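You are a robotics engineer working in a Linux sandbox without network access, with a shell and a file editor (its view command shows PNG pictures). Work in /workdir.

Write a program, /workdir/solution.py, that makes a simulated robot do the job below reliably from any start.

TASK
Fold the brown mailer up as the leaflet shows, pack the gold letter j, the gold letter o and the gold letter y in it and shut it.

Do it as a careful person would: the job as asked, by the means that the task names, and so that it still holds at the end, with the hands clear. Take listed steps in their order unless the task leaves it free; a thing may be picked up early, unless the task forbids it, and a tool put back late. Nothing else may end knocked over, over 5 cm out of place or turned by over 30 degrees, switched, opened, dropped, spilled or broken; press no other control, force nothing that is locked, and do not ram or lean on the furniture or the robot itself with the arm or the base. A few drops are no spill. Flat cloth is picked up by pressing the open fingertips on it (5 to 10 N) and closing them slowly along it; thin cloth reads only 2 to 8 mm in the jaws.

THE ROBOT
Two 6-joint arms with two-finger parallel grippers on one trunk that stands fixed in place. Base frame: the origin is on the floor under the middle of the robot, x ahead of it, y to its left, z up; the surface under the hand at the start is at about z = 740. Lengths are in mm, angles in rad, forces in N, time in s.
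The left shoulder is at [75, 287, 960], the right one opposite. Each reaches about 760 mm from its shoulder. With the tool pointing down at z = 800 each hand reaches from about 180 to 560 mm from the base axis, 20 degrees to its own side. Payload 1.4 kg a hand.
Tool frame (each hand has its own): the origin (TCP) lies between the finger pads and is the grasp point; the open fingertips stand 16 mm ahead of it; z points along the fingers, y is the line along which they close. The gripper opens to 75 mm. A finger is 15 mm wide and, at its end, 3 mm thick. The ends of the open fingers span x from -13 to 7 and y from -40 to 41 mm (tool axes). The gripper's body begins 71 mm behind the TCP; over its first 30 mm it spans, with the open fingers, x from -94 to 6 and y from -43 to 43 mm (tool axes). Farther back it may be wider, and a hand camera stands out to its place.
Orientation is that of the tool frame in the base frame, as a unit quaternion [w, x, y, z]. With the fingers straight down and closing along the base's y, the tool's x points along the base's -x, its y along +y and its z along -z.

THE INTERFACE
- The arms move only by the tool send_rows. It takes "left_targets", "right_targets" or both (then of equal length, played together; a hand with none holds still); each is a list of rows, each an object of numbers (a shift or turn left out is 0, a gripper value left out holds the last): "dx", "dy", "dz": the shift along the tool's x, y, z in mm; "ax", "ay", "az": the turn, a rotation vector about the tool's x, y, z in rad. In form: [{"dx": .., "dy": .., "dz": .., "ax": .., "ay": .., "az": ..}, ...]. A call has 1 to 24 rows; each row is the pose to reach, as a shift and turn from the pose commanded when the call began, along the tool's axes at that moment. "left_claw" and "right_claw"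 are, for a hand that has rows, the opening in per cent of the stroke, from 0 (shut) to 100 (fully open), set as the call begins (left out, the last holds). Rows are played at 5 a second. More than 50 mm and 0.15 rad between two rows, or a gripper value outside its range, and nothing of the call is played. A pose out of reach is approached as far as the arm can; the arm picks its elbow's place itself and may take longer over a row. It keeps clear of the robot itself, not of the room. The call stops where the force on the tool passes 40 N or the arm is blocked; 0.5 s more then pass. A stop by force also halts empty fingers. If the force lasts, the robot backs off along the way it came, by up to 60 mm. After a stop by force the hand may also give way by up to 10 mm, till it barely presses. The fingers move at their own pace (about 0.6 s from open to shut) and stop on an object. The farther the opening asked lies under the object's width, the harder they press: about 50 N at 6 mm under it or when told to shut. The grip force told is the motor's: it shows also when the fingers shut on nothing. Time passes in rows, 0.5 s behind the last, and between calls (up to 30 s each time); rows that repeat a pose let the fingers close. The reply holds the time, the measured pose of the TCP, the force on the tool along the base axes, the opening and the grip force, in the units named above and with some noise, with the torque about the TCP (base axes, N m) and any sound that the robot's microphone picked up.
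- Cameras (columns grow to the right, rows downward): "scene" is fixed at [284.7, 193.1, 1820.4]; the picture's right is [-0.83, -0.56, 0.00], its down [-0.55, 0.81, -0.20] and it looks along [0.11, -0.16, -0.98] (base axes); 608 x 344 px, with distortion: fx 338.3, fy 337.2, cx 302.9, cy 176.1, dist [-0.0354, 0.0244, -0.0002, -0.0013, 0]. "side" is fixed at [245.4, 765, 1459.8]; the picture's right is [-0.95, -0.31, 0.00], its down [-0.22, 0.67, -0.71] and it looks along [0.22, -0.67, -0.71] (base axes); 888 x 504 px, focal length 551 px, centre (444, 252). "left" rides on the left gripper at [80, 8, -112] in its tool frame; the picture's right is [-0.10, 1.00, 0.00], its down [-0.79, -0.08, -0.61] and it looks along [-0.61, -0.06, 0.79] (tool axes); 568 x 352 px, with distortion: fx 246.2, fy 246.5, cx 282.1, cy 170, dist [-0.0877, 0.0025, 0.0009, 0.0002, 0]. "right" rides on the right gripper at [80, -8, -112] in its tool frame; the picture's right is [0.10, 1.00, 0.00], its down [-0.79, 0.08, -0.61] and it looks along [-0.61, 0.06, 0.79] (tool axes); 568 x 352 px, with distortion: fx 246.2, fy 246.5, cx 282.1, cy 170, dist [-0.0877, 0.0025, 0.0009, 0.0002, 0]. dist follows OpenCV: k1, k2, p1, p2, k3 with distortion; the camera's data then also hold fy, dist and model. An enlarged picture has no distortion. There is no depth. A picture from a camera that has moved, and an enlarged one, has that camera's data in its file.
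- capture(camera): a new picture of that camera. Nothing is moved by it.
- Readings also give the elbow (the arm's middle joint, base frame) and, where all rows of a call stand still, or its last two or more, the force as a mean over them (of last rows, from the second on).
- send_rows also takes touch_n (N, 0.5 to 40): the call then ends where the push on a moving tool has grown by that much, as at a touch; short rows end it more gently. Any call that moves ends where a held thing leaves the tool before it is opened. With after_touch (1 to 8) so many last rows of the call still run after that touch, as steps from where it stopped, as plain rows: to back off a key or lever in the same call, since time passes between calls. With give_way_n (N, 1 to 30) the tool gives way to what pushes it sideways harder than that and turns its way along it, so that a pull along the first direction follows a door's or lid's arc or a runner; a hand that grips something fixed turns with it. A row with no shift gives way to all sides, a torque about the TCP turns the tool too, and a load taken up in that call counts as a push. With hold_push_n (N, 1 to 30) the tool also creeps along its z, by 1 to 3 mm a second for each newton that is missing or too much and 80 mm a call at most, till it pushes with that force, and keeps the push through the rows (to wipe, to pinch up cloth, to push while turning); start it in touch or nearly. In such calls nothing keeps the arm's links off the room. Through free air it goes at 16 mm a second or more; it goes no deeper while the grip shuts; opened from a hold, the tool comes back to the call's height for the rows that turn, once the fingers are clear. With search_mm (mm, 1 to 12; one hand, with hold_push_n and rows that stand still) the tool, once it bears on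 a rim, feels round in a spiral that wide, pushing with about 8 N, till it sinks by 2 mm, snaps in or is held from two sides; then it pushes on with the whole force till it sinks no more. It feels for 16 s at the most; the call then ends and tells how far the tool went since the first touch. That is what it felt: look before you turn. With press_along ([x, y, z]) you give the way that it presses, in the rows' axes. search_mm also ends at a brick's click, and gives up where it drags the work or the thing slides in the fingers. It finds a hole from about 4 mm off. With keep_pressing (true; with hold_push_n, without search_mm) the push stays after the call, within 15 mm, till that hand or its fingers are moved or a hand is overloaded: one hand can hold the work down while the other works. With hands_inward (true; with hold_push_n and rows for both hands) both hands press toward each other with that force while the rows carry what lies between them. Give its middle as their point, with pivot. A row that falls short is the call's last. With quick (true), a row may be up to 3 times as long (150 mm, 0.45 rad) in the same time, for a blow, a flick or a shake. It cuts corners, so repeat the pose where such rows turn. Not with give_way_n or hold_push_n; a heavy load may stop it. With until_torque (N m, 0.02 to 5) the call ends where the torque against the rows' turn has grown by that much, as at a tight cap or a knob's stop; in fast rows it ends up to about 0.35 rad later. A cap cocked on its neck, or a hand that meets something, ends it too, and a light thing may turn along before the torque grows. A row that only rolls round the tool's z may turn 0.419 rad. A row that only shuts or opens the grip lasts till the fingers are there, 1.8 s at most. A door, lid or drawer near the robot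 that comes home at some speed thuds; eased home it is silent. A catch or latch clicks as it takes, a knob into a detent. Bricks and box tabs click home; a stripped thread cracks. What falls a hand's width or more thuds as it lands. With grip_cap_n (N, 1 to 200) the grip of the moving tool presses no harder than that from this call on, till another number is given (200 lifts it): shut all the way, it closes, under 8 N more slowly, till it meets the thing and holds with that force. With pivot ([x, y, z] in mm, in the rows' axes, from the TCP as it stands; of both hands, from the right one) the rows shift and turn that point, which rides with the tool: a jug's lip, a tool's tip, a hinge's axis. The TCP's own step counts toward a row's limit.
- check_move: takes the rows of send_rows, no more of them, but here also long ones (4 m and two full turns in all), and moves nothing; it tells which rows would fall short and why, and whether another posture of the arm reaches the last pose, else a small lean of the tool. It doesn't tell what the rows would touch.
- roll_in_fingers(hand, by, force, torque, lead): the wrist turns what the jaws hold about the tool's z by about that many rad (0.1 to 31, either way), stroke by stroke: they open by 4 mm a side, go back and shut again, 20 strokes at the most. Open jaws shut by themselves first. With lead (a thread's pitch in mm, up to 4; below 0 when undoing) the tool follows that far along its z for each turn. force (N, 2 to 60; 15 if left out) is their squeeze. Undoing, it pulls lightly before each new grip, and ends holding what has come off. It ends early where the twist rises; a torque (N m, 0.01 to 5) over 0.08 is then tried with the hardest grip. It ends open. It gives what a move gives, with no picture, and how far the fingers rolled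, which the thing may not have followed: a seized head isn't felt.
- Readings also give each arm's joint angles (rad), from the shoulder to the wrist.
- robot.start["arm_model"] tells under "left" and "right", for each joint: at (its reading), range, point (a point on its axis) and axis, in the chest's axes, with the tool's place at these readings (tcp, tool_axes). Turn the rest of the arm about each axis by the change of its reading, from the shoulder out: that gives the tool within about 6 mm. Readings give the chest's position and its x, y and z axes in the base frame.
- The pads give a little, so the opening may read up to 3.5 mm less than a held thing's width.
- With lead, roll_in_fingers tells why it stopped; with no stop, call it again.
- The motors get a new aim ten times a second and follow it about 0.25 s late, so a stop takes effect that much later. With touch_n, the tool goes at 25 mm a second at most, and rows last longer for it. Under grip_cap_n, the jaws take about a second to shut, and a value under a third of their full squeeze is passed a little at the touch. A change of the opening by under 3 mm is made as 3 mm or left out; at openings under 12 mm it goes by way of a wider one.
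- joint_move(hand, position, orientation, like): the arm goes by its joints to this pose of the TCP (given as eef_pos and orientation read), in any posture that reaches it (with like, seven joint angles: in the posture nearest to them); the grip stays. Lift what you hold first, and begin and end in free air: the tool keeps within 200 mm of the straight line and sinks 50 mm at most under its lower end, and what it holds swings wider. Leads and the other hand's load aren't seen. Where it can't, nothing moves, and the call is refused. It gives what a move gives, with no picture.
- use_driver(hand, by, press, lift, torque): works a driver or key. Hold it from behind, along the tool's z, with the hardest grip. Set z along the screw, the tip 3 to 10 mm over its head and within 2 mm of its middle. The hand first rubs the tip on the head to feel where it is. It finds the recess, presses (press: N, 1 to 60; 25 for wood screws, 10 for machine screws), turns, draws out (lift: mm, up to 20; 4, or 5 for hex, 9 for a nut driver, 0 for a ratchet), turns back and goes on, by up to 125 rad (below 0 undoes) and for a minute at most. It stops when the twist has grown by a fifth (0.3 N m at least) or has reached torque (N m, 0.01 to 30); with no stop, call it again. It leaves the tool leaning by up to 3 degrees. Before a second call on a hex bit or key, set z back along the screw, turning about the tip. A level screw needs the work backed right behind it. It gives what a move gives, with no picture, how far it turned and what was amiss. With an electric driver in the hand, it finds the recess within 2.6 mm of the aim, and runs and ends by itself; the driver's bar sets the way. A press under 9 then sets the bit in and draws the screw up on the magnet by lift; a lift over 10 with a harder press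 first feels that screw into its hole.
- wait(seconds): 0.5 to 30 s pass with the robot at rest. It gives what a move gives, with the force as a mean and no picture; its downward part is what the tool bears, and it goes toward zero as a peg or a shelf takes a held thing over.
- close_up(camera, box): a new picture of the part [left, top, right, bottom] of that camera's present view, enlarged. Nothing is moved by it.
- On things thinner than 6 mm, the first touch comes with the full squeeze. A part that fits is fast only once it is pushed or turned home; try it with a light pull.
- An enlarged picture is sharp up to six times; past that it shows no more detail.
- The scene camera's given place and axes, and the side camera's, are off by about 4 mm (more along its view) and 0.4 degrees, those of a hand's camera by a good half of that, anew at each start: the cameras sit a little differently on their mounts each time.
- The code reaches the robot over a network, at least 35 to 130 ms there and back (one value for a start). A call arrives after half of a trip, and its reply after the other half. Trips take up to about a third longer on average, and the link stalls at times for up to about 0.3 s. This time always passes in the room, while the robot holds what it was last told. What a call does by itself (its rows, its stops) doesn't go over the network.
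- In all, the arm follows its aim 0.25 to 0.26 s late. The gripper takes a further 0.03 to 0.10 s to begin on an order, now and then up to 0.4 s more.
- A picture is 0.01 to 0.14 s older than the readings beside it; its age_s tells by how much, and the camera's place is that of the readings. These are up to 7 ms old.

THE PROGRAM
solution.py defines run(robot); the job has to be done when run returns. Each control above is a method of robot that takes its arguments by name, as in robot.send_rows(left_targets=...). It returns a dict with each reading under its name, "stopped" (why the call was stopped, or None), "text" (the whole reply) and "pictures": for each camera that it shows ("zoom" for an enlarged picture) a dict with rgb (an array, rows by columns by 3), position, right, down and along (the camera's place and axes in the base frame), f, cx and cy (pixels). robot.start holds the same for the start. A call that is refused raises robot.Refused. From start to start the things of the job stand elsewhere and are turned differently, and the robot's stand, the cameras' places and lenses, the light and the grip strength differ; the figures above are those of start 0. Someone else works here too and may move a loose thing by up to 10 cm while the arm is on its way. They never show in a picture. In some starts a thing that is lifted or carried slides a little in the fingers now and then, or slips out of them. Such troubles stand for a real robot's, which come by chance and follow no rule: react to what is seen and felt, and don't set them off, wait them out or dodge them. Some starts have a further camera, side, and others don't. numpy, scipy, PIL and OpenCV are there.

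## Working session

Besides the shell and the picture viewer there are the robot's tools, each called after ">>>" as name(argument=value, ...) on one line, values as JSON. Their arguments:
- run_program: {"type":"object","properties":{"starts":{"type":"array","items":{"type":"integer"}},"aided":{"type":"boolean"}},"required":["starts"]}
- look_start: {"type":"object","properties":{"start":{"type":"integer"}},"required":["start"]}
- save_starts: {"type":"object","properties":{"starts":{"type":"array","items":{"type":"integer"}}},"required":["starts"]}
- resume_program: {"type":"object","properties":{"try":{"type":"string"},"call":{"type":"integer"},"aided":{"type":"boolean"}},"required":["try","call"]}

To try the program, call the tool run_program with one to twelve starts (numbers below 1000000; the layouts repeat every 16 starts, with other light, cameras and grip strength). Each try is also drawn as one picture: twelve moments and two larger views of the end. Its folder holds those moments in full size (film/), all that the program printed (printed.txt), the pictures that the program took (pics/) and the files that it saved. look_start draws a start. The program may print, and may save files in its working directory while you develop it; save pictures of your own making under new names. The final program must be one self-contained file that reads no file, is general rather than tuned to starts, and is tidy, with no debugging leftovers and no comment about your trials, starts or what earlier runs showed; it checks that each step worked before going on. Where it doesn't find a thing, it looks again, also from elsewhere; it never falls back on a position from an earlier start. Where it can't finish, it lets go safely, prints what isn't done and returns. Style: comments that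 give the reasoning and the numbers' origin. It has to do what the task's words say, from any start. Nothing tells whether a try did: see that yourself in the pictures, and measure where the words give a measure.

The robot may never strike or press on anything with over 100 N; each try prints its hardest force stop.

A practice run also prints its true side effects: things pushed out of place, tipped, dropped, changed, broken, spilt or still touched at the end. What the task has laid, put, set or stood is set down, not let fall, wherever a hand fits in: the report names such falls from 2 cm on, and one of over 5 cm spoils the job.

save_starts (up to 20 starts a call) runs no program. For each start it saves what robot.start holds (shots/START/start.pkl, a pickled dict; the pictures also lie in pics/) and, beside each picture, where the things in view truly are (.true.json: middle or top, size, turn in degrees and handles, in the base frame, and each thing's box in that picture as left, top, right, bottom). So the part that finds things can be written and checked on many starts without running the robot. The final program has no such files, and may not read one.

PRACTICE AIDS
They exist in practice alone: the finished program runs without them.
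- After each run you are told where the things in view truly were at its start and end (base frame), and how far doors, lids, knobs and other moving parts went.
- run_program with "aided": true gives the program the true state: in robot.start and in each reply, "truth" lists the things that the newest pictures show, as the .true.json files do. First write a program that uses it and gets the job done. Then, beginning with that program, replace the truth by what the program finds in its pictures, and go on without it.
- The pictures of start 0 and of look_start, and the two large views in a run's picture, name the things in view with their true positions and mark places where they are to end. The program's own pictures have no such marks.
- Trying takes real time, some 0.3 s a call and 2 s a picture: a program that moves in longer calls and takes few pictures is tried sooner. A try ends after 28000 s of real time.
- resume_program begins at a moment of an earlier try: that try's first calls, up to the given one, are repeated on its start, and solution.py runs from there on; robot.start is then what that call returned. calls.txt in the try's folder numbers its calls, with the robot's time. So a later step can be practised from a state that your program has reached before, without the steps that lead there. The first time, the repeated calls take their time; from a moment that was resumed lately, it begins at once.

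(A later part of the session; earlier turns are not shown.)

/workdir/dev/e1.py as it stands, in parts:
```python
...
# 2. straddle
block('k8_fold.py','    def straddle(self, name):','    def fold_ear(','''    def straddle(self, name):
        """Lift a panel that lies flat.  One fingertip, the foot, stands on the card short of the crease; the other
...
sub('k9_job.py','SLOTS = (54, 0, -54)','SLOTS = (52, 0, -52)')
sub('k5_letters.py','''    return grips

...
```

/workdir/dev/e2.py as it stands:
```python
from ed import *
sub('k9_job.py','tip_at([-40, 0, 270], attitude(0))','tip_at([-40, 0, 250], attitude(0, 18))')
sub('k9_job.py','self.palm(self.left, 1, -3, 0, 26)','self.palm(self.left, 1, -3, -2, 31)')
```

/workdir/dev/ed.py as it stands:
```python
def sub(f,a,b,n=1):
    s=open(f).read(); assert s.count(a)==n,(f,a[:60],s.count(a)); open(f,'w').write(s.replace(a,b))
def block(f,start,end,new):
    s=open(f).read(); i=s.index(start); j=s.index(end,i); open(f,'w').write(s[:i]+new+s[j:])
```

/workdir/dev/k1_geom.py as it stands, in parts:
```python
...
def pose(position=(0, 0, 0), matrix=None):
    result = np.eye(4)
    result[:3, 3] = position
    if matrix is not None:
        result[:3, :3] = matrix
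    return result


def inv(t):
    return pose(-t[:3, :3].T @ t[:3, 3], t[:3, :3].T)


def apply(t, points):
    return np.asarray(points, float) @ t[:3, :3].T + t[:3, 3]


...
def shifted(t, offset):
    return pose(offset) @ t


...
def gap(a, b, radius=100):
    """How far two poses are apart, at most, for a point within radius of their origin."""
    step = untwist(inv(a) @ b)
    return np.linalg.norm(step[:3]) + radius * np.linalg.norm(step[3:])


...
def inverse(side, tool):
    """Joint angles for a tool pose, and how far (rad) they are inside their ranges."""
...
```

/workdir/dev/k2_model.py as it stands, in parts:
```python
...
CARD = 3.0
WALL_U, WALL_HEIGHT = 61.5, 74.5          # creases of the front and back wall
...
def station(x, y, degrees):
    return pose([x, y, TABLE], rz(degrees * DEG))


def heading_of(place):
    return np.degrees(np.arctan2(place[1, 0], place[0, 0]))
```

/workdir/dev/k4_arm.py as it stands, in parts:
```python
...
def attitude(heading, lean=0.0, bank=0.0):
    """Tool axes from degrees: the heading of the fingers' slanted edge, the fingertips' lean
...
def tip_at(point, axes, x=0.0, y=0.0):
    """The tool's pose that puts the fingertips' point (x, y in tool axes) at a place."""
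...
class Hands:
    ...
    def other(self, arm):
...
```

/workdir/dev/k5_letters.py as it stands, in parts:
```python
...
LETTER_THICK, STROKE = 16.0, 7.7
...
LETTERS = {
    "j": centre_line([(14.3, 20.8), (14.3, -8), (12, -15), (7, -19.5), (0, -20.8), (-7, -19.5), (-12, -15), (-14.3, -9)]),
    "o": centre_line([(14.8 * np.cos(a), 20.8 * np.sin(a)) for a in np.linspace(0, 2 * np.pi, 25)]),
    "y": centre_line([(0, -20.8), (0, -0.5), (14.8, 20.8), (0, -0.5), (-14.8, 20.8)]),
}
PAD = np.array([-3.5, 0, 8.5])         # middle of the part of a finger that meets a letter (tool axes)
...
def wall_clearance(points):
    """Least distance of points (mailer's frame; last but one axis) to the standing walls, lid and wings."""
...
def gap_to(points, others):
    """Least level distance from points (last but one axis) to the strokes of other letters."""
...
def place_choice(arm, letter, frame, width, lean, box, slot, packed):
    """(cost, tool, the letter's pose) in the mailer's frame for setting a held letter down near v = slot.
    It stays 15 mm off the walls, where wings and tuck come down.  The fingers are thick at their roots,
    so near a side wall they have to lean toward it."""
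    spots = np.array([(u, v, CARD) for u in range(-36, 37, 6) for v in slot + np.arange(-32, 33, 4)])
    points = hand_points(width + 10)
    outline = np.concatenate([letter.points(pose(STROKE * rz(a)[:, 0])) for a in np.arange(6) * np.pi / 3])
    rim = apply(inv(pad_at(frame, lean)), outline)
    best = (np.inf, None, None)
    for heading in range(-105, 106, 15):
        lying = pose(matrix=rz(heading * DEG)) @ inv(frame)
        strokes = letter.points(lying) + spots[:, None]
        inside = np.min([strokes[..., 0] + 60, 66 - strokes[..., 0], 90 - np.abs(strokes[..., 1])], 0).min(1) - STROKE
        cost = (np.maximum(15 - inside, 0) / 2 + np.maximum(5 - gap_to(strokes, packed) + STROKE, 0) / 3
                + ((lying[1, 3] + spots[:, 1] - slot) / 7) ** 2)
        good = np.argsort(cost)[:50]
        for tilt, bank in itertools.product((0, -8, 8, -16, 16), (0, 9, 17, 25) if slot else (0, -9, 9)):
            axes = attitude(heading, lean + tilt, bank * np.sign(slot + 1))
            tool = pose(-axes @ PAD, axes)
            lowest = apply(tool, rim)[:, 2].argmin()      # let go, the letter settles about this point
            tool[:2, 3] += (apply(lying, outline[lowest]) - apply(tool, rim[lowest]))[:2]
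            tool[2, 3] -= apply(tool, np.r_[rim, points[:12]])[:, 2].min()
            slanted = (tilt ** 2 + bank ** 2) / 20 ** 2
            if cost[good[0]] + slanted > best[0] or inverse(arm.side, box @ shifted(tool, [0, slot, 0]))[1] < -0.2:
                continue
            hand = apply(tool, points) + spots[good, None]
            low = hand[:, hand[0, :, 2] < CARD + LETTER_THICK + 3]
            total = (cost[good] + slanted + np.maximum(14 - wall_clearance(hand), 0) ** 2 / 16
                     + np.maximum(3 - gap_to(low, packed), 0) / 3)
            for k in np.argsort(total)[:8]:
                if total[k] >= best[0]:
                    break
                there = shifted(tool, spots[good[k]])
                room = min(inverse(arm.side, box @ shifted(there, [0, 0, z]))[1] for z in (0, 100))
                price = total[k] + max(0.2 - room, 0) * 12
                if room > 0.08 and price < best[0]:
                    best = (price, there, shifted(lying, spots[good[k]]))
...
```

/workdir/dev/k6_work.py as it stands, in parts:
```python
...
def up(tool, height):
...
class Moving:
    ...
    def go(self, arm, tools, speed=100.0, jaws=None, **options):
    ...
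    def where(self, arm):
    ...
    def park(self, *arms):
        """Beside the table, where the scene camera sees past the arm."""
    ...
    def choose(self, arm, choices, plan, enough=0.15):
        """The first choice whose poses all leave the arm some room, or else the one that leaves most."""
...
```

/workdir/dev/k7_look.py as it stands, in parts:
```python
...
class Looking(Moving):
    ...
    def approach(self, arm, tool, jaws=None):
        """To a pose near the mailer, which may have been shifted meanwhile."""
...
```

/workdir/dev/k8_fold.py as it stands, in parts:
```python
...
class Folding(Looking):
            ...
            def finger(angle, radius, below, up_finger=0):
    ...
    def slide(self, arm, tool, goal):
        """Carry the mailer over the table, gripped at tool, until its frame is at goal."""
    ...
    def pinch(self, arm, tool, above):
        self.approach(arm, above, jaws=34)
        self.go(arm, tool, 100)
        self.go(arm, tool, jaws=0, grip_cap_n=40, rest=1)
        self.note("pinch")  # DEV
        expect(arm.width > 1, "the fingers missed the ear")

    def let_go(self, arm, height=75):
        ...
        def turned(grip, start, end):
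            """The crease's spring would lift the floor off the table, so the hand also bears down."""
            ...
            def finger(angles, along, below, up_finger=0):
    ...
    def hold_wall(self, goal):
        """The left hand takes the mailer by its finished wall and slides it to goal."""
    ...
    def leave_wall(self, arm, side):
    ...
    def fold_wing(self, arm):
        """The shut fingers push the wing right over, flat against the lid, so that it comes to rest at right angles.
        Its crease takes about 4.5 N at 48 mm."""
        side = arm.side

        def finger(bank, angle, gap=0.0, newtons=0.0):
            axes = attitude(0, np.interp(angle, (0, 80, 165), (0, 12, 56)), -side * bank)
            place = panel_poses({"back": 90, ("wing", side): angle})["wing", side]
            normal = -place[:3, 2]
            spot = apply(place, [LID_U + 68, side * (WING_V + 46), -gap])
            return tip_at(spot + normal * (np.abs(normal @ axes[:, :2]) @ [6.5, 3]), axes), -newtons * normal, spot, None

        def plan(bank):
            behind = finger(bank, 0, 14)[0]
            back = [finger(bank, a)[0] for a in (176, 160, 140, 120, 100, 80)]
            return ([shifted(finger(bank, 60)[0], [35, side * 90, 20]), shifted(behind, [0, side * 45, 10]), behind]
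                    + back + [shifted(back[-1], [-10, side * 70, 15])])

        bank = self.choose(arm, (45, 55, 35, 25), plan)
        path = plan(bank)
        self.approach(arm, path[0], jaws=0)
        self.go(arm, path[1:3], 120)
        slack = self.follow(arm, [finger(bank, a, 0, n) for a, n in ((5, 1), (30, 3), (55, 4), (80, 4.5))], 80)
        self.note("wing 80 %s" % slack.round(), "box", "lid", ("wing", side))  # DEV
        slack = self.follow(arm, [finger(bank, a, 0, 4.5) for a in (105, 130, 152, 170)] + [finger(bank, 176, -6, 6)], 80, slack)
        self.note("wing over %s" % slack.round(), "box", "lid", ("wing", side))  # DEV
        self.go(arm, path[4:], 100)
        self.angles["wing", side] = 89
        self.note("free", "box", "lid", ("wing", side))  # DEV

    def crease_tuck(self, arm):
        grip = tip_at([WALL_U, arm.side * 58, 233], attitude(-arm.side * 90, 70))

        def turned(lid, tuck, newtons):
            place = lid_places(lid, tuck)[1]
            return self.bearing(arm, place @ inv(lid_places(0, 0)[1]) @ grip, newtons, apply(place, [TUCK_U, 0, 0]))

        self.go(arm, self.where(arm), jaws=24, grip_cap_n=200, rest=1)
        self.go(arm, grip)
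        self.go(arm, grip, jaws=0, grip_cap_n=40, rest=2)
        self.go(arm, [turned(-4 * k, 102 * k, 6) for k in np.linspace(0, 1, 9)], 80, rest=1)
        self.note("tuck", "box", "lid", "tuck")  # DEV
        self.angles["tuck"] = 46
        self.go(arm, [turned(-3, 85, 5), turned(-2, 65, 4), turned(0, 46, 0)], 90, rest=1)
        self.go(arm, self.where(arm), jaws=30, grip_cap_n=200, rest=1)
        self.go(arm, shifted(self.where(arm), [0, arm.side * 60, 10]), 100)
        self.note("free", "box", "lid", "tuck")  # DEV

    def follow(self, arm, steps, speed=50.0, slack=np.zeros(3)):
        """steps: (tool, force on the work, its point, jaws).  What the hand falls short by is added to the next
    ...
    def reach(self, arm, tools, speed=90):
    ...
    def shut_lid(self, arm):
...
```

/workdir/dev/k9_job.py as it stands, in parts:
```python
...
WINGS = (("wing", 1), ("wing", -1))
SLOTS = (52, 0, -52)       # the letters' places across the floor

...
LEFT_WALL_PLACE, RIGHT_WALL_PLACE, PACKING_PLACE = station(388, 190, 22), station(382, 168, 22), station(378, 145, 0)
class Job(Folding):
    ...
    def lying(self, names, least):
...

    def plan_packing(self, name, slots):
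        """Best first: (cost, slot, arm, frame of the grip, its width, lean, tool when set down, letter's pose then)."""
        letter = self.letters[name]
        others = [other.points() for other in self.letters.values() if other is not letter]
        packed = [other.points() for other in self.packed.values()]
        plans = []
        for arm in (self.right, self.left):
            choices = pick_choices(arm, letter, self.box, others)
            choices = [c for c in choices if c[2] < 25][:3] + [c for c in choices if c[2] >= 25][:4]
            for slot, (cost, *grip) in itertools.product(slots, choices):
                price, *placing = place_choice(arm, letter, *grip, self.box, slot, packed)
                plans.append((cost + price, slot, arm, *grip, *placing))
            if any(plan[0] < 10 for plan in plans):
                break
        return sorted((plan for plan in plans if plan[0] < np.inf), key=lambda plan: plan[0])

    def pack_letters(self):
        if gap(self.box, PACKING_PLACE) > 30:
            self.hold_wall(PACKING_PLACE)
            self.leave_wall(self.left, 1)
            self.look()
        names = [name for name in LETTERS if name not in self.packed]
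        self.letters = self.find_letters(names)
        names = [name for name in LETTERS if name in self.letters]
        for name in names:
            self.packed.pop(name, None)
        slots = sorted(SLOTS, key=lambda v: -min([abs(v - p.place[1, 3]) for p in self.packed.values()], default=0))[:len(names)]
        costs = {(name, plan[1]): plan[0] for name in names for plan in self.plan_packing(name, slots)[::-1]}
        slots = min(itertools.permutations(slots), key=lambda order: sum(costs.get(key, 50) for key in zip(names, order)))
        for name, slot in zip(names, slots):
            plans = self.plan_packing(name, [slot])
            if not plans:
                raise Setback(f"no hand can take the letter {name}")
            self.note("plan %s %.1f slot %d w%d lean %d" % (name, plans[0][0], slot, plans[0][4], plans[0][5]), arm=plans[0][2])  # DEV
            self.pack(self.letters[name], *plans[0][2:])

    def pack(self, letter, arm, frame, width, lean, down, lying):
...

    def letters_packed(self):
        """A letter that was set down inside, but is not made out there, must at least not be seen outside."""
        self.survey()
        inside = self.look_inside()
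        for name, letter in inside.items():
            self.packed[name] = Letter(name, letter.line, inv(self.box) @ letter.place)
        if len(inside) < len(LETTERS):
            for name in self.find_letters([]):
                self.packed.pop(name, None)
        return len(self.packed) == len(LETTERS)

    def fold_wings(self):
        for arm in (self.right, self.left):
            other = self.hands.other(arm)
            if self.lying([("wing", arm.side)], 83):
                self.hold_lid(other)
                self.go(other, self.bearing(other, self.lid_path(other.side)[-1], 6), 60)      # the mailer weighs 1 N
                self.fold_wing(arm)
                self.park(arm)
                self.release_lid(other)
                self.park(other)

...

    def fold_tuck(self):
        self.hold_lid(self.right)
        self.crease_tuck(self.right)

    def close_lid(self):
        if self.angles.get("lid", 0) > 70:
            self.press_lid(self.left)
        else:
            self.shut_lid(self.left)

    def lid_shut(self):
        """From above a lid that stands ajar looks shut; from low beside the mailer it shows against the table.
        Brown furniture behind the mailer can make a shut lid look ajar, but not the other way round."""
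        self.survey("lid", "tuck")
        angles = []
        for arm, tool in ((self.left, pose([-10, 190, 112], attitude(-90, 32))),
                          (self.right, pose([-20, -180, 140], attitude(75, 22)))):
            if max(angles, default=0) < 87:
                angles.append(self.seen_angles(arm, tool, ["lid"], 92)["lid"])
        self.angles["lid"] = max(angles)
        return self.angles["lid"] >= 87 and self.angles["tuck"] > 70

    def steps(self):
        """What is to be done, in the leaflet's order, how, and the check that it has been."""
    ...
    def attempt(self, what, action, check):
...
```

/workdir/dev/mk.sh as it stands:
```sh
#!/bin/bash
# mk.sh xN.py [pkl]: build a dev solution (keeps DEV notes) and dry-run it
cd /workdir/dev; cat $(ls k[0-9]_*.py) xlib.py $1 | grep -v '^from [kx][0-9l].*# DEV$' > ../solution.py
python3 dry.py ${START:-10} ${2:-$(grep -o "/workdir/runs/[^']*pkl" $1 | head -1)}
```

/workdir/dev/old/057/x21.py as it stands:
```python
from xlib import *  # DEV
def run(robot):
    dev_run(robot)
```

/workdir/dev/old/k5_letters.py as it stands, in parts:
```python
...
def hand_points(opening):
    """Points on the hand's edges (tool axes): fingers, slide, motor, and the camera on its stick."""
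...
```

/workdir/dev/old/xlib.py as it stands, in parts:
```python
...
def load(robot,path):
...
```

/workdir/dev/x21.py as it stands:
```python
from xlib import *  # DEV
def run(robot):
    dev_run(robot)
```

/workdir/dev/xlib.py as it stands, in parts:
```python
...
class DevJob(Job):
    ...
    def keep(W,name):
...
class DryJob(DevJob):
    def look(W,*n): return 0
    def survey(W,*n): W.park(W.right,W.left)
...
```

```bash
cd /workdir/dev; mkdir -p old/058 && cp k*.py xlib.py old/058/; cat > e3.py <<'EOF'
from ed import *
# tuck
sub('k8_fold.py','''        self.go(arm, [turned(-4 * k, 102 * k, 6) for k in np.linspace(0, 1, 9)], 80, rest=1)
        self.note("tuck", "box", "lid", "tuck")  # DEV
        self.angles["tuck"] = 46
''','''        self.angles["tuck"] = 46
        with contextlib.suppress(Setback):      # a tuck that is a few degrees short serves as well
            self.go(arm, [turned(-4 * k, 102 * k, 6) for k in np.linspace(0, 1, 9)], 60, rest=1)
        self.note("tuck", "box", "lid", "tuck")  # DEV
''')
# wings
sub('k8_fold.py','''        slack = self.follow(arm, [finger(bank, a, 0, 4.5) for a in (105, 130, 152, 170)] + [finger(bank, 176, -6, 6)], 80, slack)
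''','''        peak = 182 if ("wing", side) in self.angles else 169      # farther for a wing that has stayed short before
        slack = self.follow(arm, [finger(bank, a, 0, 4) for a in (105, 130, 152, peak, peak)], 80, slack)
''')
sub('k8_fold.py','((5, 1), (30, 3), (55, 4), (80, 4.5))','((5, 1), (30, 3), (55, 4), (80, 4))')
sub('k8_fold.py','''right over, flat against the lid, so that it comes to rest at right angles.
        Its crease takes about 4.5 N at 48 mm."""''','''over to 165 degrees, from where it springs back to a right angle.
        Its crease takes about 4 N at 46 mm."""''')
# bring back
sub('k9_job.py','''    def plan_packing(self, name, slots):''','''    def bring_back(self):
        """Slide the box by its front wall to where the lid is in reach, if it has got away from there."""
        if gap(self.box, PACKING_PLACE) > 24:
            def plan(choice):
                grip = tip_at([-WALL_U, 30, 50], attitude(*choice))
                return [grip, up(grip, 70), inv(self.box) @ PACKING_PLACE @ grip]

            grip, above, _ = plan(self.choose(self.left, [(-90, 20), (-90, 35), (-90, 5), (90, -15)], plan))
            self.park(self.right)
            self.pinch(self.left, grip, above)
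            self.slide(self.left, grip, PACKING_PLACE)
            self.let_go(self.left)
            self.survey()

    def plan_packing(self, name, slots):''')
sub('k9_job.py','''        if gap(self.box, PACKING_PLACE) > 30:
            self.hold_wall(PACKING_PLACE)
            self.leave_wall(self.left, 1)
            self.look()
''','''        self.bring_back()
        for letter in list(self.packed.values()):
            if np.abs(way_clear(letter)).max() > 7:
                self.shift_letter(letter)
''')
sub('k9_job.py','''    def fold_wings(self):
''','''    def fold_wings(self):
        self.bring_back()
''')
sub('k9_job.py','''    def fold_tuck(self):
''','''    def fold_tuck(self):
        self.bring_back()
''')
sub('k9_job.py','''        else:
            self.shut_lid(self.left)''','''        else:
            self.bring_back()
            self.shut_lid(self.left)''')
sub('k8_fold.py','"the fingers missed the ear"','"the fingers missed the card"')
# letters
sub('k9_job.py','SLOTS = (52, 0, -52)','SLOTS = (48, 0, -48)')
sub('k9_job.py','''        for name, slot in zip(names, slots):
''','''        for name, slot in sorted(zip(names, slots), key=lambda pair: abs(pair[1])):      # the middle one first
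''')
sub('k5_letters.py','''                + ((lying[1, 3] + spots[:, 1] - slot) / 7) ** 2)''','''                + (((lying[:2, 3] + spots[:, :2] - [-10 if slot else 26, slot]) / [20, 7]) ** 2).sum(1))''')
sub('k5_letters.py','np.maximum(3 - gap_to(low, packed), 0) / 3)','np.maximum(4 - gap_to(low, packed), 0) / 2)')
sub('k5_letters.py','''It stays 15 mm off the walls, where wings and tuck come down.  The fingers are thick at their roots,
    so near a side wall they have to lean toward it."""''','''It stays 15 mm off the walls, where wings and tuck come down; the middle letter lies farther back than the
    others, which leaves room between them.  The fingers are thick at their roots, so near a side wall they have
    to lean toward it."""''')
s=open('k5_letters.py').read()+'''

def way_clear(letter):
    """The shift that brings a packed letter 7 mm clear of where the tuck (u = -47) and the wings (v = 80) sweep."""
    u, v, _ = letter.points().T
    return np.array([max(STROKE - 40 - u.min(), 0), max(STROKE - 73 - v.min(), 0) - max(STROKE - 73 + v.max(), 0), 0])


def stroke_choices(arm, letter, box, packed, opening):
    """(room, tool) in the mailer's frame for grips on a single stroke of a packed letter."""
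    line, points = letter.points(), hand_points(opening)
    for (a, b), flip, lean, bank in itertools.product(zip(line, line[2:]), (0, 180), (10, 25), (0, -12, 12)):
        axes = attitude(np.degrees(np.arctan2(*(b - a)[1::-1])) + flip, lean, bank)
        tool = pose((a + b) / 2 + [0, 0, LETTER_THICK / 2 + 4] - axes @ PAD, axes)
        hand = apply(tool, points)
        if inverse(arm.side, box @ tool)[1] > 0.12 and inverse(arm.side, box @ shifted(tool, [0, 0, 100]))[1] > 0.12:
            yield min(gap_to(hand[hand[:, 2] < CARD + 12], packed), wall_clearance(hand) - 3) - abs(bank) / 30, tool
'''; open('k5_letters.py','w').write(s)
sub('k9_job.py','''    def letters_packed(self):''','''    def shift_letter(self, letter):
        """Slide a letter that lies too near a wall over the floor."""
        packed, opening = [other.points() for other in self.packed.values()], 2 * STROKE + 9
        _, grip, arm = max(((*choice, arm) for arm in (self.left, self.right)
                            for choice in stroke_choices(arm, letter, self.box, packed, opening)), key=lambda c: c[0])
        self.park(self.hands.other(arm))
        self.approach(arm, up(grip, 100), jaws=opening)
        self.reach(arm, [up(grip, height) for height in (90, 24, 16, 0)])
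        self.go(arm, inv(self.box) @ arm.aim, jaws=0, grip_cap_n=9, rest=6)
        self.note("shift grip %s" % way_clear(letter).round())  # DEV
        self.reach(arm, [shifted(grip, way_clear(letter) + [0, 0, 1])] * 2, 30)
        self.go(arm, inv(self.box) @ arm.aim, jaws=opening - 4, grip_cap_n=200, rest=1)
        self.go(arm, [up(self.where(arm), 20), up(self.where(arm), 100)])

    def letters_packed(self):''')
sub('k9_job.py','''        return len(self.packed) == len(LETTERS)
''','''        return sum(np.abs(way_clear(letter)).max() <= 7 for letter in self.packed.values()) == len(LETTERS)
''')
# lid check
sub('k9_job.py','''        self.survey("lid", "tuck")
        angles = []''','''        self.survey("lid", "tuck")
        self.angles["tuck"] = 90
        angles = []''')
sub('k9_job.py','''        return self.angles["lid"] >= 87 and self.angles["tuck"] > 70''','''        return self.angles["lid"] >= 87''')
sub('k9_job.py','''but not the other way round."""''','''but not the other way round.
        Only the tuck's friction inside the front wall keeps the lid down against its crease's spring."""''')
EOF
python3 e3.py; cat > x22.py <<'EOF'
from xlib import *  # DEV
def run(robot):
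    W=DevJob(robot,pickle.load(open(PATH,'rb'))) if getattr(robot,'dry',0) is not True else DryJob(robot,pickle.load(open(PATH,'rb')))
    W.stage='pack_letters'
    W.attempt(*W.steps()[5]); W.keep('pack')
    W.attempt(*W.steps()[6]); W.keep('wings')
    for goal in (station(430,190,8),station(340,80,-10)):
        real=PACKING_PLACE; globals()['PACKING_PLACE']=goal; W.bring_back(); W.note('moved','box'); globals()['PACKING_PLACE']=real
        W.bring_back(); W.note('back','box')
    for s in W.steps()[7:]: W.stage=s[1].__name__; W.attempt(*s)
    print('DONE')
PATH='/workdir/runs/058_start160/pack_letters_457.pkl'
EOF
ls /workdir/runs/058_start160/*_*.pkl | tr '\n' ' '; START=0 ./mk.sh x22.py 2>&1 | tail; for s in 0 1 2 3 4 5 6 7; do START=$s ./mk.sh x21.py 2>&1 | grep -v tight | grep -v "^left\|^right\|press_rim"; grep plan log.txt | awk '{printf "%s %s s%s %s %s| ",$3,$4,$6,$7,$10}'; echo; done
```

```text
/workdir/runs/058_start160/build_left_wall_337.pkl /workdir/runs/058_start160/build_right_wall_389.pkl /workdir/runs/058_start160/cal_54.pkl /workdir/runs/058_start160/crease_flaps_226.pkl /workdir/runs/058_start160/fold_tuck_530.pkl /workdir/runs/058_start160/fold_wings_514.pkl /workdir/runs/058_start160/pack_letters_458.pkl /workdir/runs/058_start160/roll-1_353.pkl /workdir/runs/058_start160/roll1_312.pkl /workdir/runs/058_start160/stand_ears_189.pkl /workdir/runs/058_start160/stand_first_ear_78.pkl Traceback (most recent call last):
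  File "/workdir/dev/dry.py", line 83, in <module>
    d=pickle.load(open(sys.argv[2],'rb'))['arms'] if len(sys.argv)>2 else {h:dict(command=Arm(h,st).read) for h in('left','right')}
                  ~~~~^^^^^^^^^^^^^^^^^^
FileNotFoundError: [Errno 2] No such file or directory: '/workdir/runs/058_start160/pack_letters_457.pkl'
dry ok, calls 427
DONE 427 427

dry ok, calls 428
DONE 428 428

dry ok, calls 426
DONE 426 426

dry ok, calls 428
DONE 428 428

dry ok, calls 426
DONE 426 426

dry ok, calls 424
DONE 424 424

dry ok, calls 426
DONE 426 426

dry ok, calls 425
DONE 425 425
```

```bash
cd /workdir/dev; grep -n chdir dry.py; sed -i 's/pack_letters_457/pack_letters_458/' x22.py; for s in 0 1 2 3 4 5 6 7 8 9 10 11 12 13 14 15; do START=$s ./mk.sh x21.py 2>&1 | grep -v tight | grep -v "^left\|^right\|press_rim\|^dry ok\|^DONE"; grep plan $(ls -t /tmp/log.txt /tmp/*/log.txt log.txt 2>/dev/null | head -1) | awk '{printf "%s %s s%s %s %s| ",$3,$4,$6,$7,$10}'; echo; done;  START=0 ./mk.sh x22.py 2>&1 | tail
```

```text
84:os.makedirs('/tmp/dry',exist_ok=True); os.chdir('/tmp/dry'); 
o 1.0 s0 w45 r| j 3.4 s48 w15 r| y 1.5 s-48 w15 r| 
o 0.7 s0 w48 r| j 5.4 s-48 w21 r| y 2.2 s48 w15 r| 
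y 1.0 s0 w15 r| j 3.0 s-48 w15 r| o 7.3 s48 w45 r| 
y 1.0 s0 w15 r| j 3.0 s-48 w15 r| o 7.3 s48 w45 r| 
o 1.0 s0 w45 r| j 1.8 s-48 w15 r| y 1.9 s48 w15 r| 
j 2.9 s0 w15 r| o 2.9 s48 w48 r| y 1.9 s-48 w15 r| 
j 2.1 s0 w15 r| o 2.9 s48 w48 r| y 1.9 s-48 w15 r| 
j 0.6 s0 w15 r| o 2.9 s48 w48 r| y 1.9 s-48 w15 r| 
o 0.9 s0 w48 r| j 1.8 s-48 w15 r| y 1.9 s48 w15 r| 
Still running in the background as job /tmp/bash_jobs.1000/020c27308e6f (pid 13855).
```

```bash
tail -n +11 /tmp/bash_jobs.1000/020c27308e6f/stdout; cat /tmp/bash_jobs.1000/020c27308e6f/stderr | tail -5; cd /workdir; tail -12 solution.py | cut -c1-120; grep -E "^[0-9]+ (shift|moved|back|==)" /tmp/dry/log.txt | cut -c1-120
```

```text
!! stand_first_ear hold_down 1237 r beam 4 call 19 
y 1.5 s0 w15 r| j 3.0 s-48 w15 r| o 7.3 s48 w45 r| 
y 1.0 s0 w15 r| j 3.6 s-48 w15 r| o 7.3 s48 w45 r| 
y 1.0 s0 w15 r| j 3.3 s-48 w15 r| o 7.3 s48 w45 r| 
y 1.2 s0 w15 r| j 3.0 s-48 w15 r| o 7.3 s48 w45 r| 
j 0.5 s0 w15 r| o 2.9 s48 w48 r| y 2.7 s-48 w15 r| 
!! crease_flaps lift_off 984 r beam -1 call 142 
!! crease_flaps travel 1760 r beam -0 call 143 
y 5.6 s0 w40 r| j 1.9 s-48 w15 r| o 2.2 s48 w45 r| 
y 1.0 s0 w15 r| j 3.0 s-48 w15 r| o 7.3 s48 w45 r| 
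Traceback (most recent call last):
  File "/workdir/dev/dry.py", line 86, in <module>
    runpy.run_path('/workdir/solution.py')['run'](F)
    ~~~~~~~~~~~~~~~~~~~~~~~~~~~~~~~~~~~~~~~~~~~~~^^^
  File "/workdir/solution.py", line 2127, in run
    W.attempt(*W.steps()[5]); W.keep('pack')
    ~~~~~~~~~^^^^^^^^^^^^^^^
  File "/workdir/solution.py", line 1991, in attempt
    raise Unfinished(f"{what} did not work in four attempts")
<run_path>.Unfinished: packing the letters did not work in four attempts
    return W
def run(robot):
    W=DevJob(robot,pickle.load(open(PATH,'rb'))) if getattr(robot,'dry',0) is not True else DryJob(robot,pickle.load(ope
    W.stage='pack_letters'
    W.attempt(*W.steps()[5]); W.keep('pack')
    W.attempt(*W.steps()[6]); W.keep('wings')
    for goal in (station(430,190,8),station(340,80,-10)):
        real=PACKING_PLACE; globals()['PACKING_PLACE']=goal; W.bring_back(); W.note('moved','box'); globals()['PACKING_P
        W.bring_back(); W.note('back','box')
    for s in W.steps()[7:]: W.stage=s[1].__name__; W.attempt(*s)
    print('DONE')
PATH='/workdir/runs/058_start160/pack_letters_458.pkl'
464 shift grip [  0. -14.   0.] l [-1. 53.  7.] F [0. 0. 0.] w 0.0 
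480 shift grip [  0. -14.   0.] l [-1. 53.  7.] F [0. 0. 0.] w 0.0 
496 shift grip [  0. -14.   0.] l [-1. 53.  7.] F [0. 0. 0.] w 0.0 
512 shift grip [  0. -14.   0.] l [-1. 53.  7.] F [0. 0. 0.] w 0.0 
```

```bash
cd /workdir/dev; cat > e4.py <<'EOF'
from ed import *
sub('k9_job.py','''        self.go(arm, [up(self.where(arm), 20), up(self.where(arm), 100)])
''','''        self.go(arm, [up(self.where(arm), 20), up(self.where(arm), 100)])
        letter.place = shifted(letter.place, way_clear(letter))
''')
sub('k9_job.py','''            self.pack(self.letters[name], *plans[0][2:])
''','''            self.note("  at %s wall %.0f axis %s" % (np.r_[plans[0][7][:2, 3], heading_of(plans[0][7])].round(), wall_clearance(apply(plans[0][6], hand_points(plans[0][4] + 10))), (plans[0][6][:2, 2] * 57).round()))  # DEV
            self.pack(self.letters[name], *plans[0][2:])
''')
EOF
python3 e4.py; START=2 ./mk.sh x21.py 2>&1 | tail -1; grep -E " plan|  at " /tmp/dry/log.txt | sed 's/ [lr] \[.*//' ; START=0 ./mk.sh x22.py 2>&1 | tail -8
```

```text
DONE 426 426
284 plan y 1.0 slot 0 w15 lean 25
284   at [12. -1.  0.] wall 15 axis [ 8. 24.]
299 plan j 3.0 slot -48 w15 lean 25
299   at [  5. -46. -90.] wall 11 axis [ 37. -13.]
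314 plan o 7.3 slot 48 w45 lean 25
314   at [-18.  48. -75.] wall 10 axis [17. 23.]
pack_letters travel tight {'room': np.float64(-0.8019654144608808), 'a': np.float64(241.00000160018223), 'b': np.float64(-3.0), 'tried': 22}
!! fold_tuck crease_tuck 1627 r joint 3 call 106 [ 0.8  0.8  2.4 -1.5 -0.4 -1.6]
dry ok, calls 140
DONE
```

```bash
cd /workdir; ls; ls dev; ls runs | tail -30; wc -l dev/k*.py; cat dev/x22.py
```

```text
dev
geo.py
mont.py
pics
rect.py
runs
shots
show_truth.py
solution.py
start0
top16.py
004_start15.pkl
004_start6.pkl
base.py
build.py
cal1.py
cal2.py
cal3.py
clear.pkl
clr.py
cv.py
cv2_.py
dry.py
e.py
e1.py
e2.py
e3.py
e4.py
ed.py
fitclear.py
fitclear2.py
fitclear3.py
fitk.py
k1_geom.py
k2_model.py
k3_vision.py
k4_arm.py
k5_letters.py
k6_work.py
k7_look.py
k8_fold.py
k9_job.py
lay.py
lg.sh
log.txt
mk.sh
old
shot.py
t.py
t1.py
t10.py
t11.py
t12.py
t13.py
t14.py
t2.py
t3.py
t4.py
t5.py
t6.py
t7.py
t8.py
t9.py
tv.py
tv1.py
tv2.py
x1.py
x10.py
x11.py
x12.py
x13.py
x14.py
x15.py
x16.py
x17.py
x18.py
x19.py
x2.py
x20.py
x21.py
x22.py
x3.py
x4.py
x5.py
x6.py
x7.py
x8.py
x9.py
xlib.py
056_start136
056_start137
056_start138
056_start140
056_start142
056_start143
057_start144
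057_start145
057_start146
057_start147
057_start149
057_start151
057_start152
057_start153
057_start155
057_start156
057_start157
057_start159
058_start149
058_start151
058_start152
058_start155
058_start156
058_start157
058_start159
058_start160
058_start164
058_start166
058_start170
058_start174
   155 dev/k1_geom.py
   102 dev/k2_model.py
   175 dev/k3_vision.py
   263 dev/k4_arm.py
   191 dev/k5_letters.py
   130 dev/k6_work.py
   210 dev/k7_look.py
   462 dev/k8_fold.py
   329 dev/k9_job.py
  2017 total
from xlib import *  # DEV
def run(robot):
    W=DevJob(robot,pickle.load(open(PATH,'rb'))) if getattr(robot,'dry',0) is not True else DryJob(robot,pickle.load(open(PATH,'rb')))
    W.stage='pack_letters'
    W.attempt(*W.steps()[5]); W.keep('pack')
    W.attempt(*W.steps()[6]); W.keep('wings')
    for goal in (station(430,190,8),station(340,80,-10)):
        real=PACKING_PLACE; globals()['PACKING_PLACE']=goal; W.bring_back(); W.note('moved','box'); globals()['PACKING_PLACE']=real
        W.bring_back(); W.note('back','box')
    for s in W.steps()[7:]: W.stage=s[1].__name__; W.attempt(*s)
    print('DONE')
PATH='/workdir/runs/058_start160/pack_letters_458.pkl'
```

>>> resume_program(try="058_start160", call=458, aided=true)

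```text
start 160: the program ran to its end; ended at 1249 s after 177 calls; force stops 3, the hardest at 40 N; side effects: none; picture: runs/059_start160/film.png
truly, at the start (base frame, mm): brown mailer middle [359.0, 178.0, 741.0], turned -94.0 degrees; gold letter j middle [430.0, -298.0, 757.0], turned -148.0 degrees; brown mailer inside top [363.0, 177.0, 743.0], turned -94.0 degrees; gold letter o middle [384.0, -223.0, 757.0], turned -149.0 degrees; gold letter y middle [338.0, -148.0, 757.0], turned -149.0 degrees; brown mailer right front ear middle [253.0, 61.0, 741.0], turned to -0.0 degrees (shut 90.0, open 0.0); brown mailer right outer wall middle [350.0, 42.0, 741.0], turned to 0.0 degrees (shut 90.0, open 0.0); brown mailer front wall middle [260.0, 184.0, 741.0], turned to 0.0 degrees (shut 90.0, open 0.0); brown mailer right wall top middle [347.0, 1.0, 741.0], turned to 0.0 degrees (shut 90.0, open 0.0); brown mailer right inner wall middle [345.0, -39.0, 741.0], turned to 0.0 degrees (shut 90.0, open 0.0); brown mailer right back ear middle [448.0, 49.0, 741.0], turned to 0.0 degrees (shut 90.0, open 0.0); order board middle [384.0, -223.0, 744.0], turned -149.0 degrees; brown mailer back wall middle [458.0, 171.0, 741.0], turned to -0.0 degrees (shut 90.0, open 0.0); brown mailer left front ear middle [269.0, 306.0, 741.0], turned to -0.0 degrees (shut 90.0, open 0.0); brown mailer left outer wall middle [368.0, 313.0, 741.0], turned to 0.0 degrees (shut 90.0, open 0.0); brown mailer right lid wing middle [547.0, 50.0, 741.0], turned to 0.0 degrees (shut 90.0, open 0.0)
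truly, at the end (base frame, mm): brown mailer middle [362.0, 149.0, 741.0], turned -90.0 degrees; gold letter j middle [379.0, 208.0, 765.0], turned -29.0 degrees; brown mailer inside top [366.0, 149.0, 743.0], turned -90.0 degrees; gold letter o middle [355.0, 152.0, 751.0], turned -93.0 degrees; gold letter y middle [349.0, 106.0, 751.0], turned 89.0 degrees; brown mailer left wall top middle [361.0, 244.0, 817.0], turned to 88.6 degrees (shut 90.0, open 0.0); brown mailer left front ear middle [327.0, 244.0, 778.0], turned to 89.6 degrees (shut 90.0, open 0.0); brown mailer left outer wall middle [361.0, 248.0, 779.0], turned to 89.6 degrees (shut 90.0, open 0.0); brown mailer left inner wall middle [361.0, 240.0, 780.0], turned to 90.8 degrees (shut 90.0, open 0.0); brown mailer left lid wing middle [363.0, 235.0, 786.0], turned to 92.6 degrees (shut 90.0, open 0.0); brown mailer left back ear middle [394.0, 244.0, 777.0], turned to 89.6 degrees (shut 90.0, open 0.0)
truly, parts that move: brown mailer right front ear turns from 90 (shut) to 0 (open) degrees: -0 at the start, -0 to 171.8 on the way, 89.6 at the end; brown mailer right outer wall turns from 90 (shut) to 0 (open) degrees: 0 at the start, -0.1 to 90.4 on the way, 89.7 at the end; brown mailer front wall turns from 90 (shut) to 0 (open) degrees: 0 at the start, 0 to 92.2 on the way, 89.3 at the end; brown mailer right wall top turns from 90 (shut) to 0 (open) degrees: 0 at the start, -2.5 to 98 on the way, 93.2 at the end; brown mailer right inner wall turns from 90 (shut) to 0 (open) degrees: 0 at the start, 0 to 109.5 on the way, 86.2 at the end; brown mailer right back ear turns from 90 (shut) to 0 (open) degrees: 0 at the start, 0 to 171.9 on the way, 89.6 at the end; brown mailer back wall turns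 from 90 (shut) to 0 (open) degrees: -0 at the start, -0.1 to 91 on the way, 91 at the end; brown mailer left front ear turns from 90 (shut) to 0 (open) degrees: -0 at the start, -0 to 172 on the way, 89.6 at the end
DONE
```

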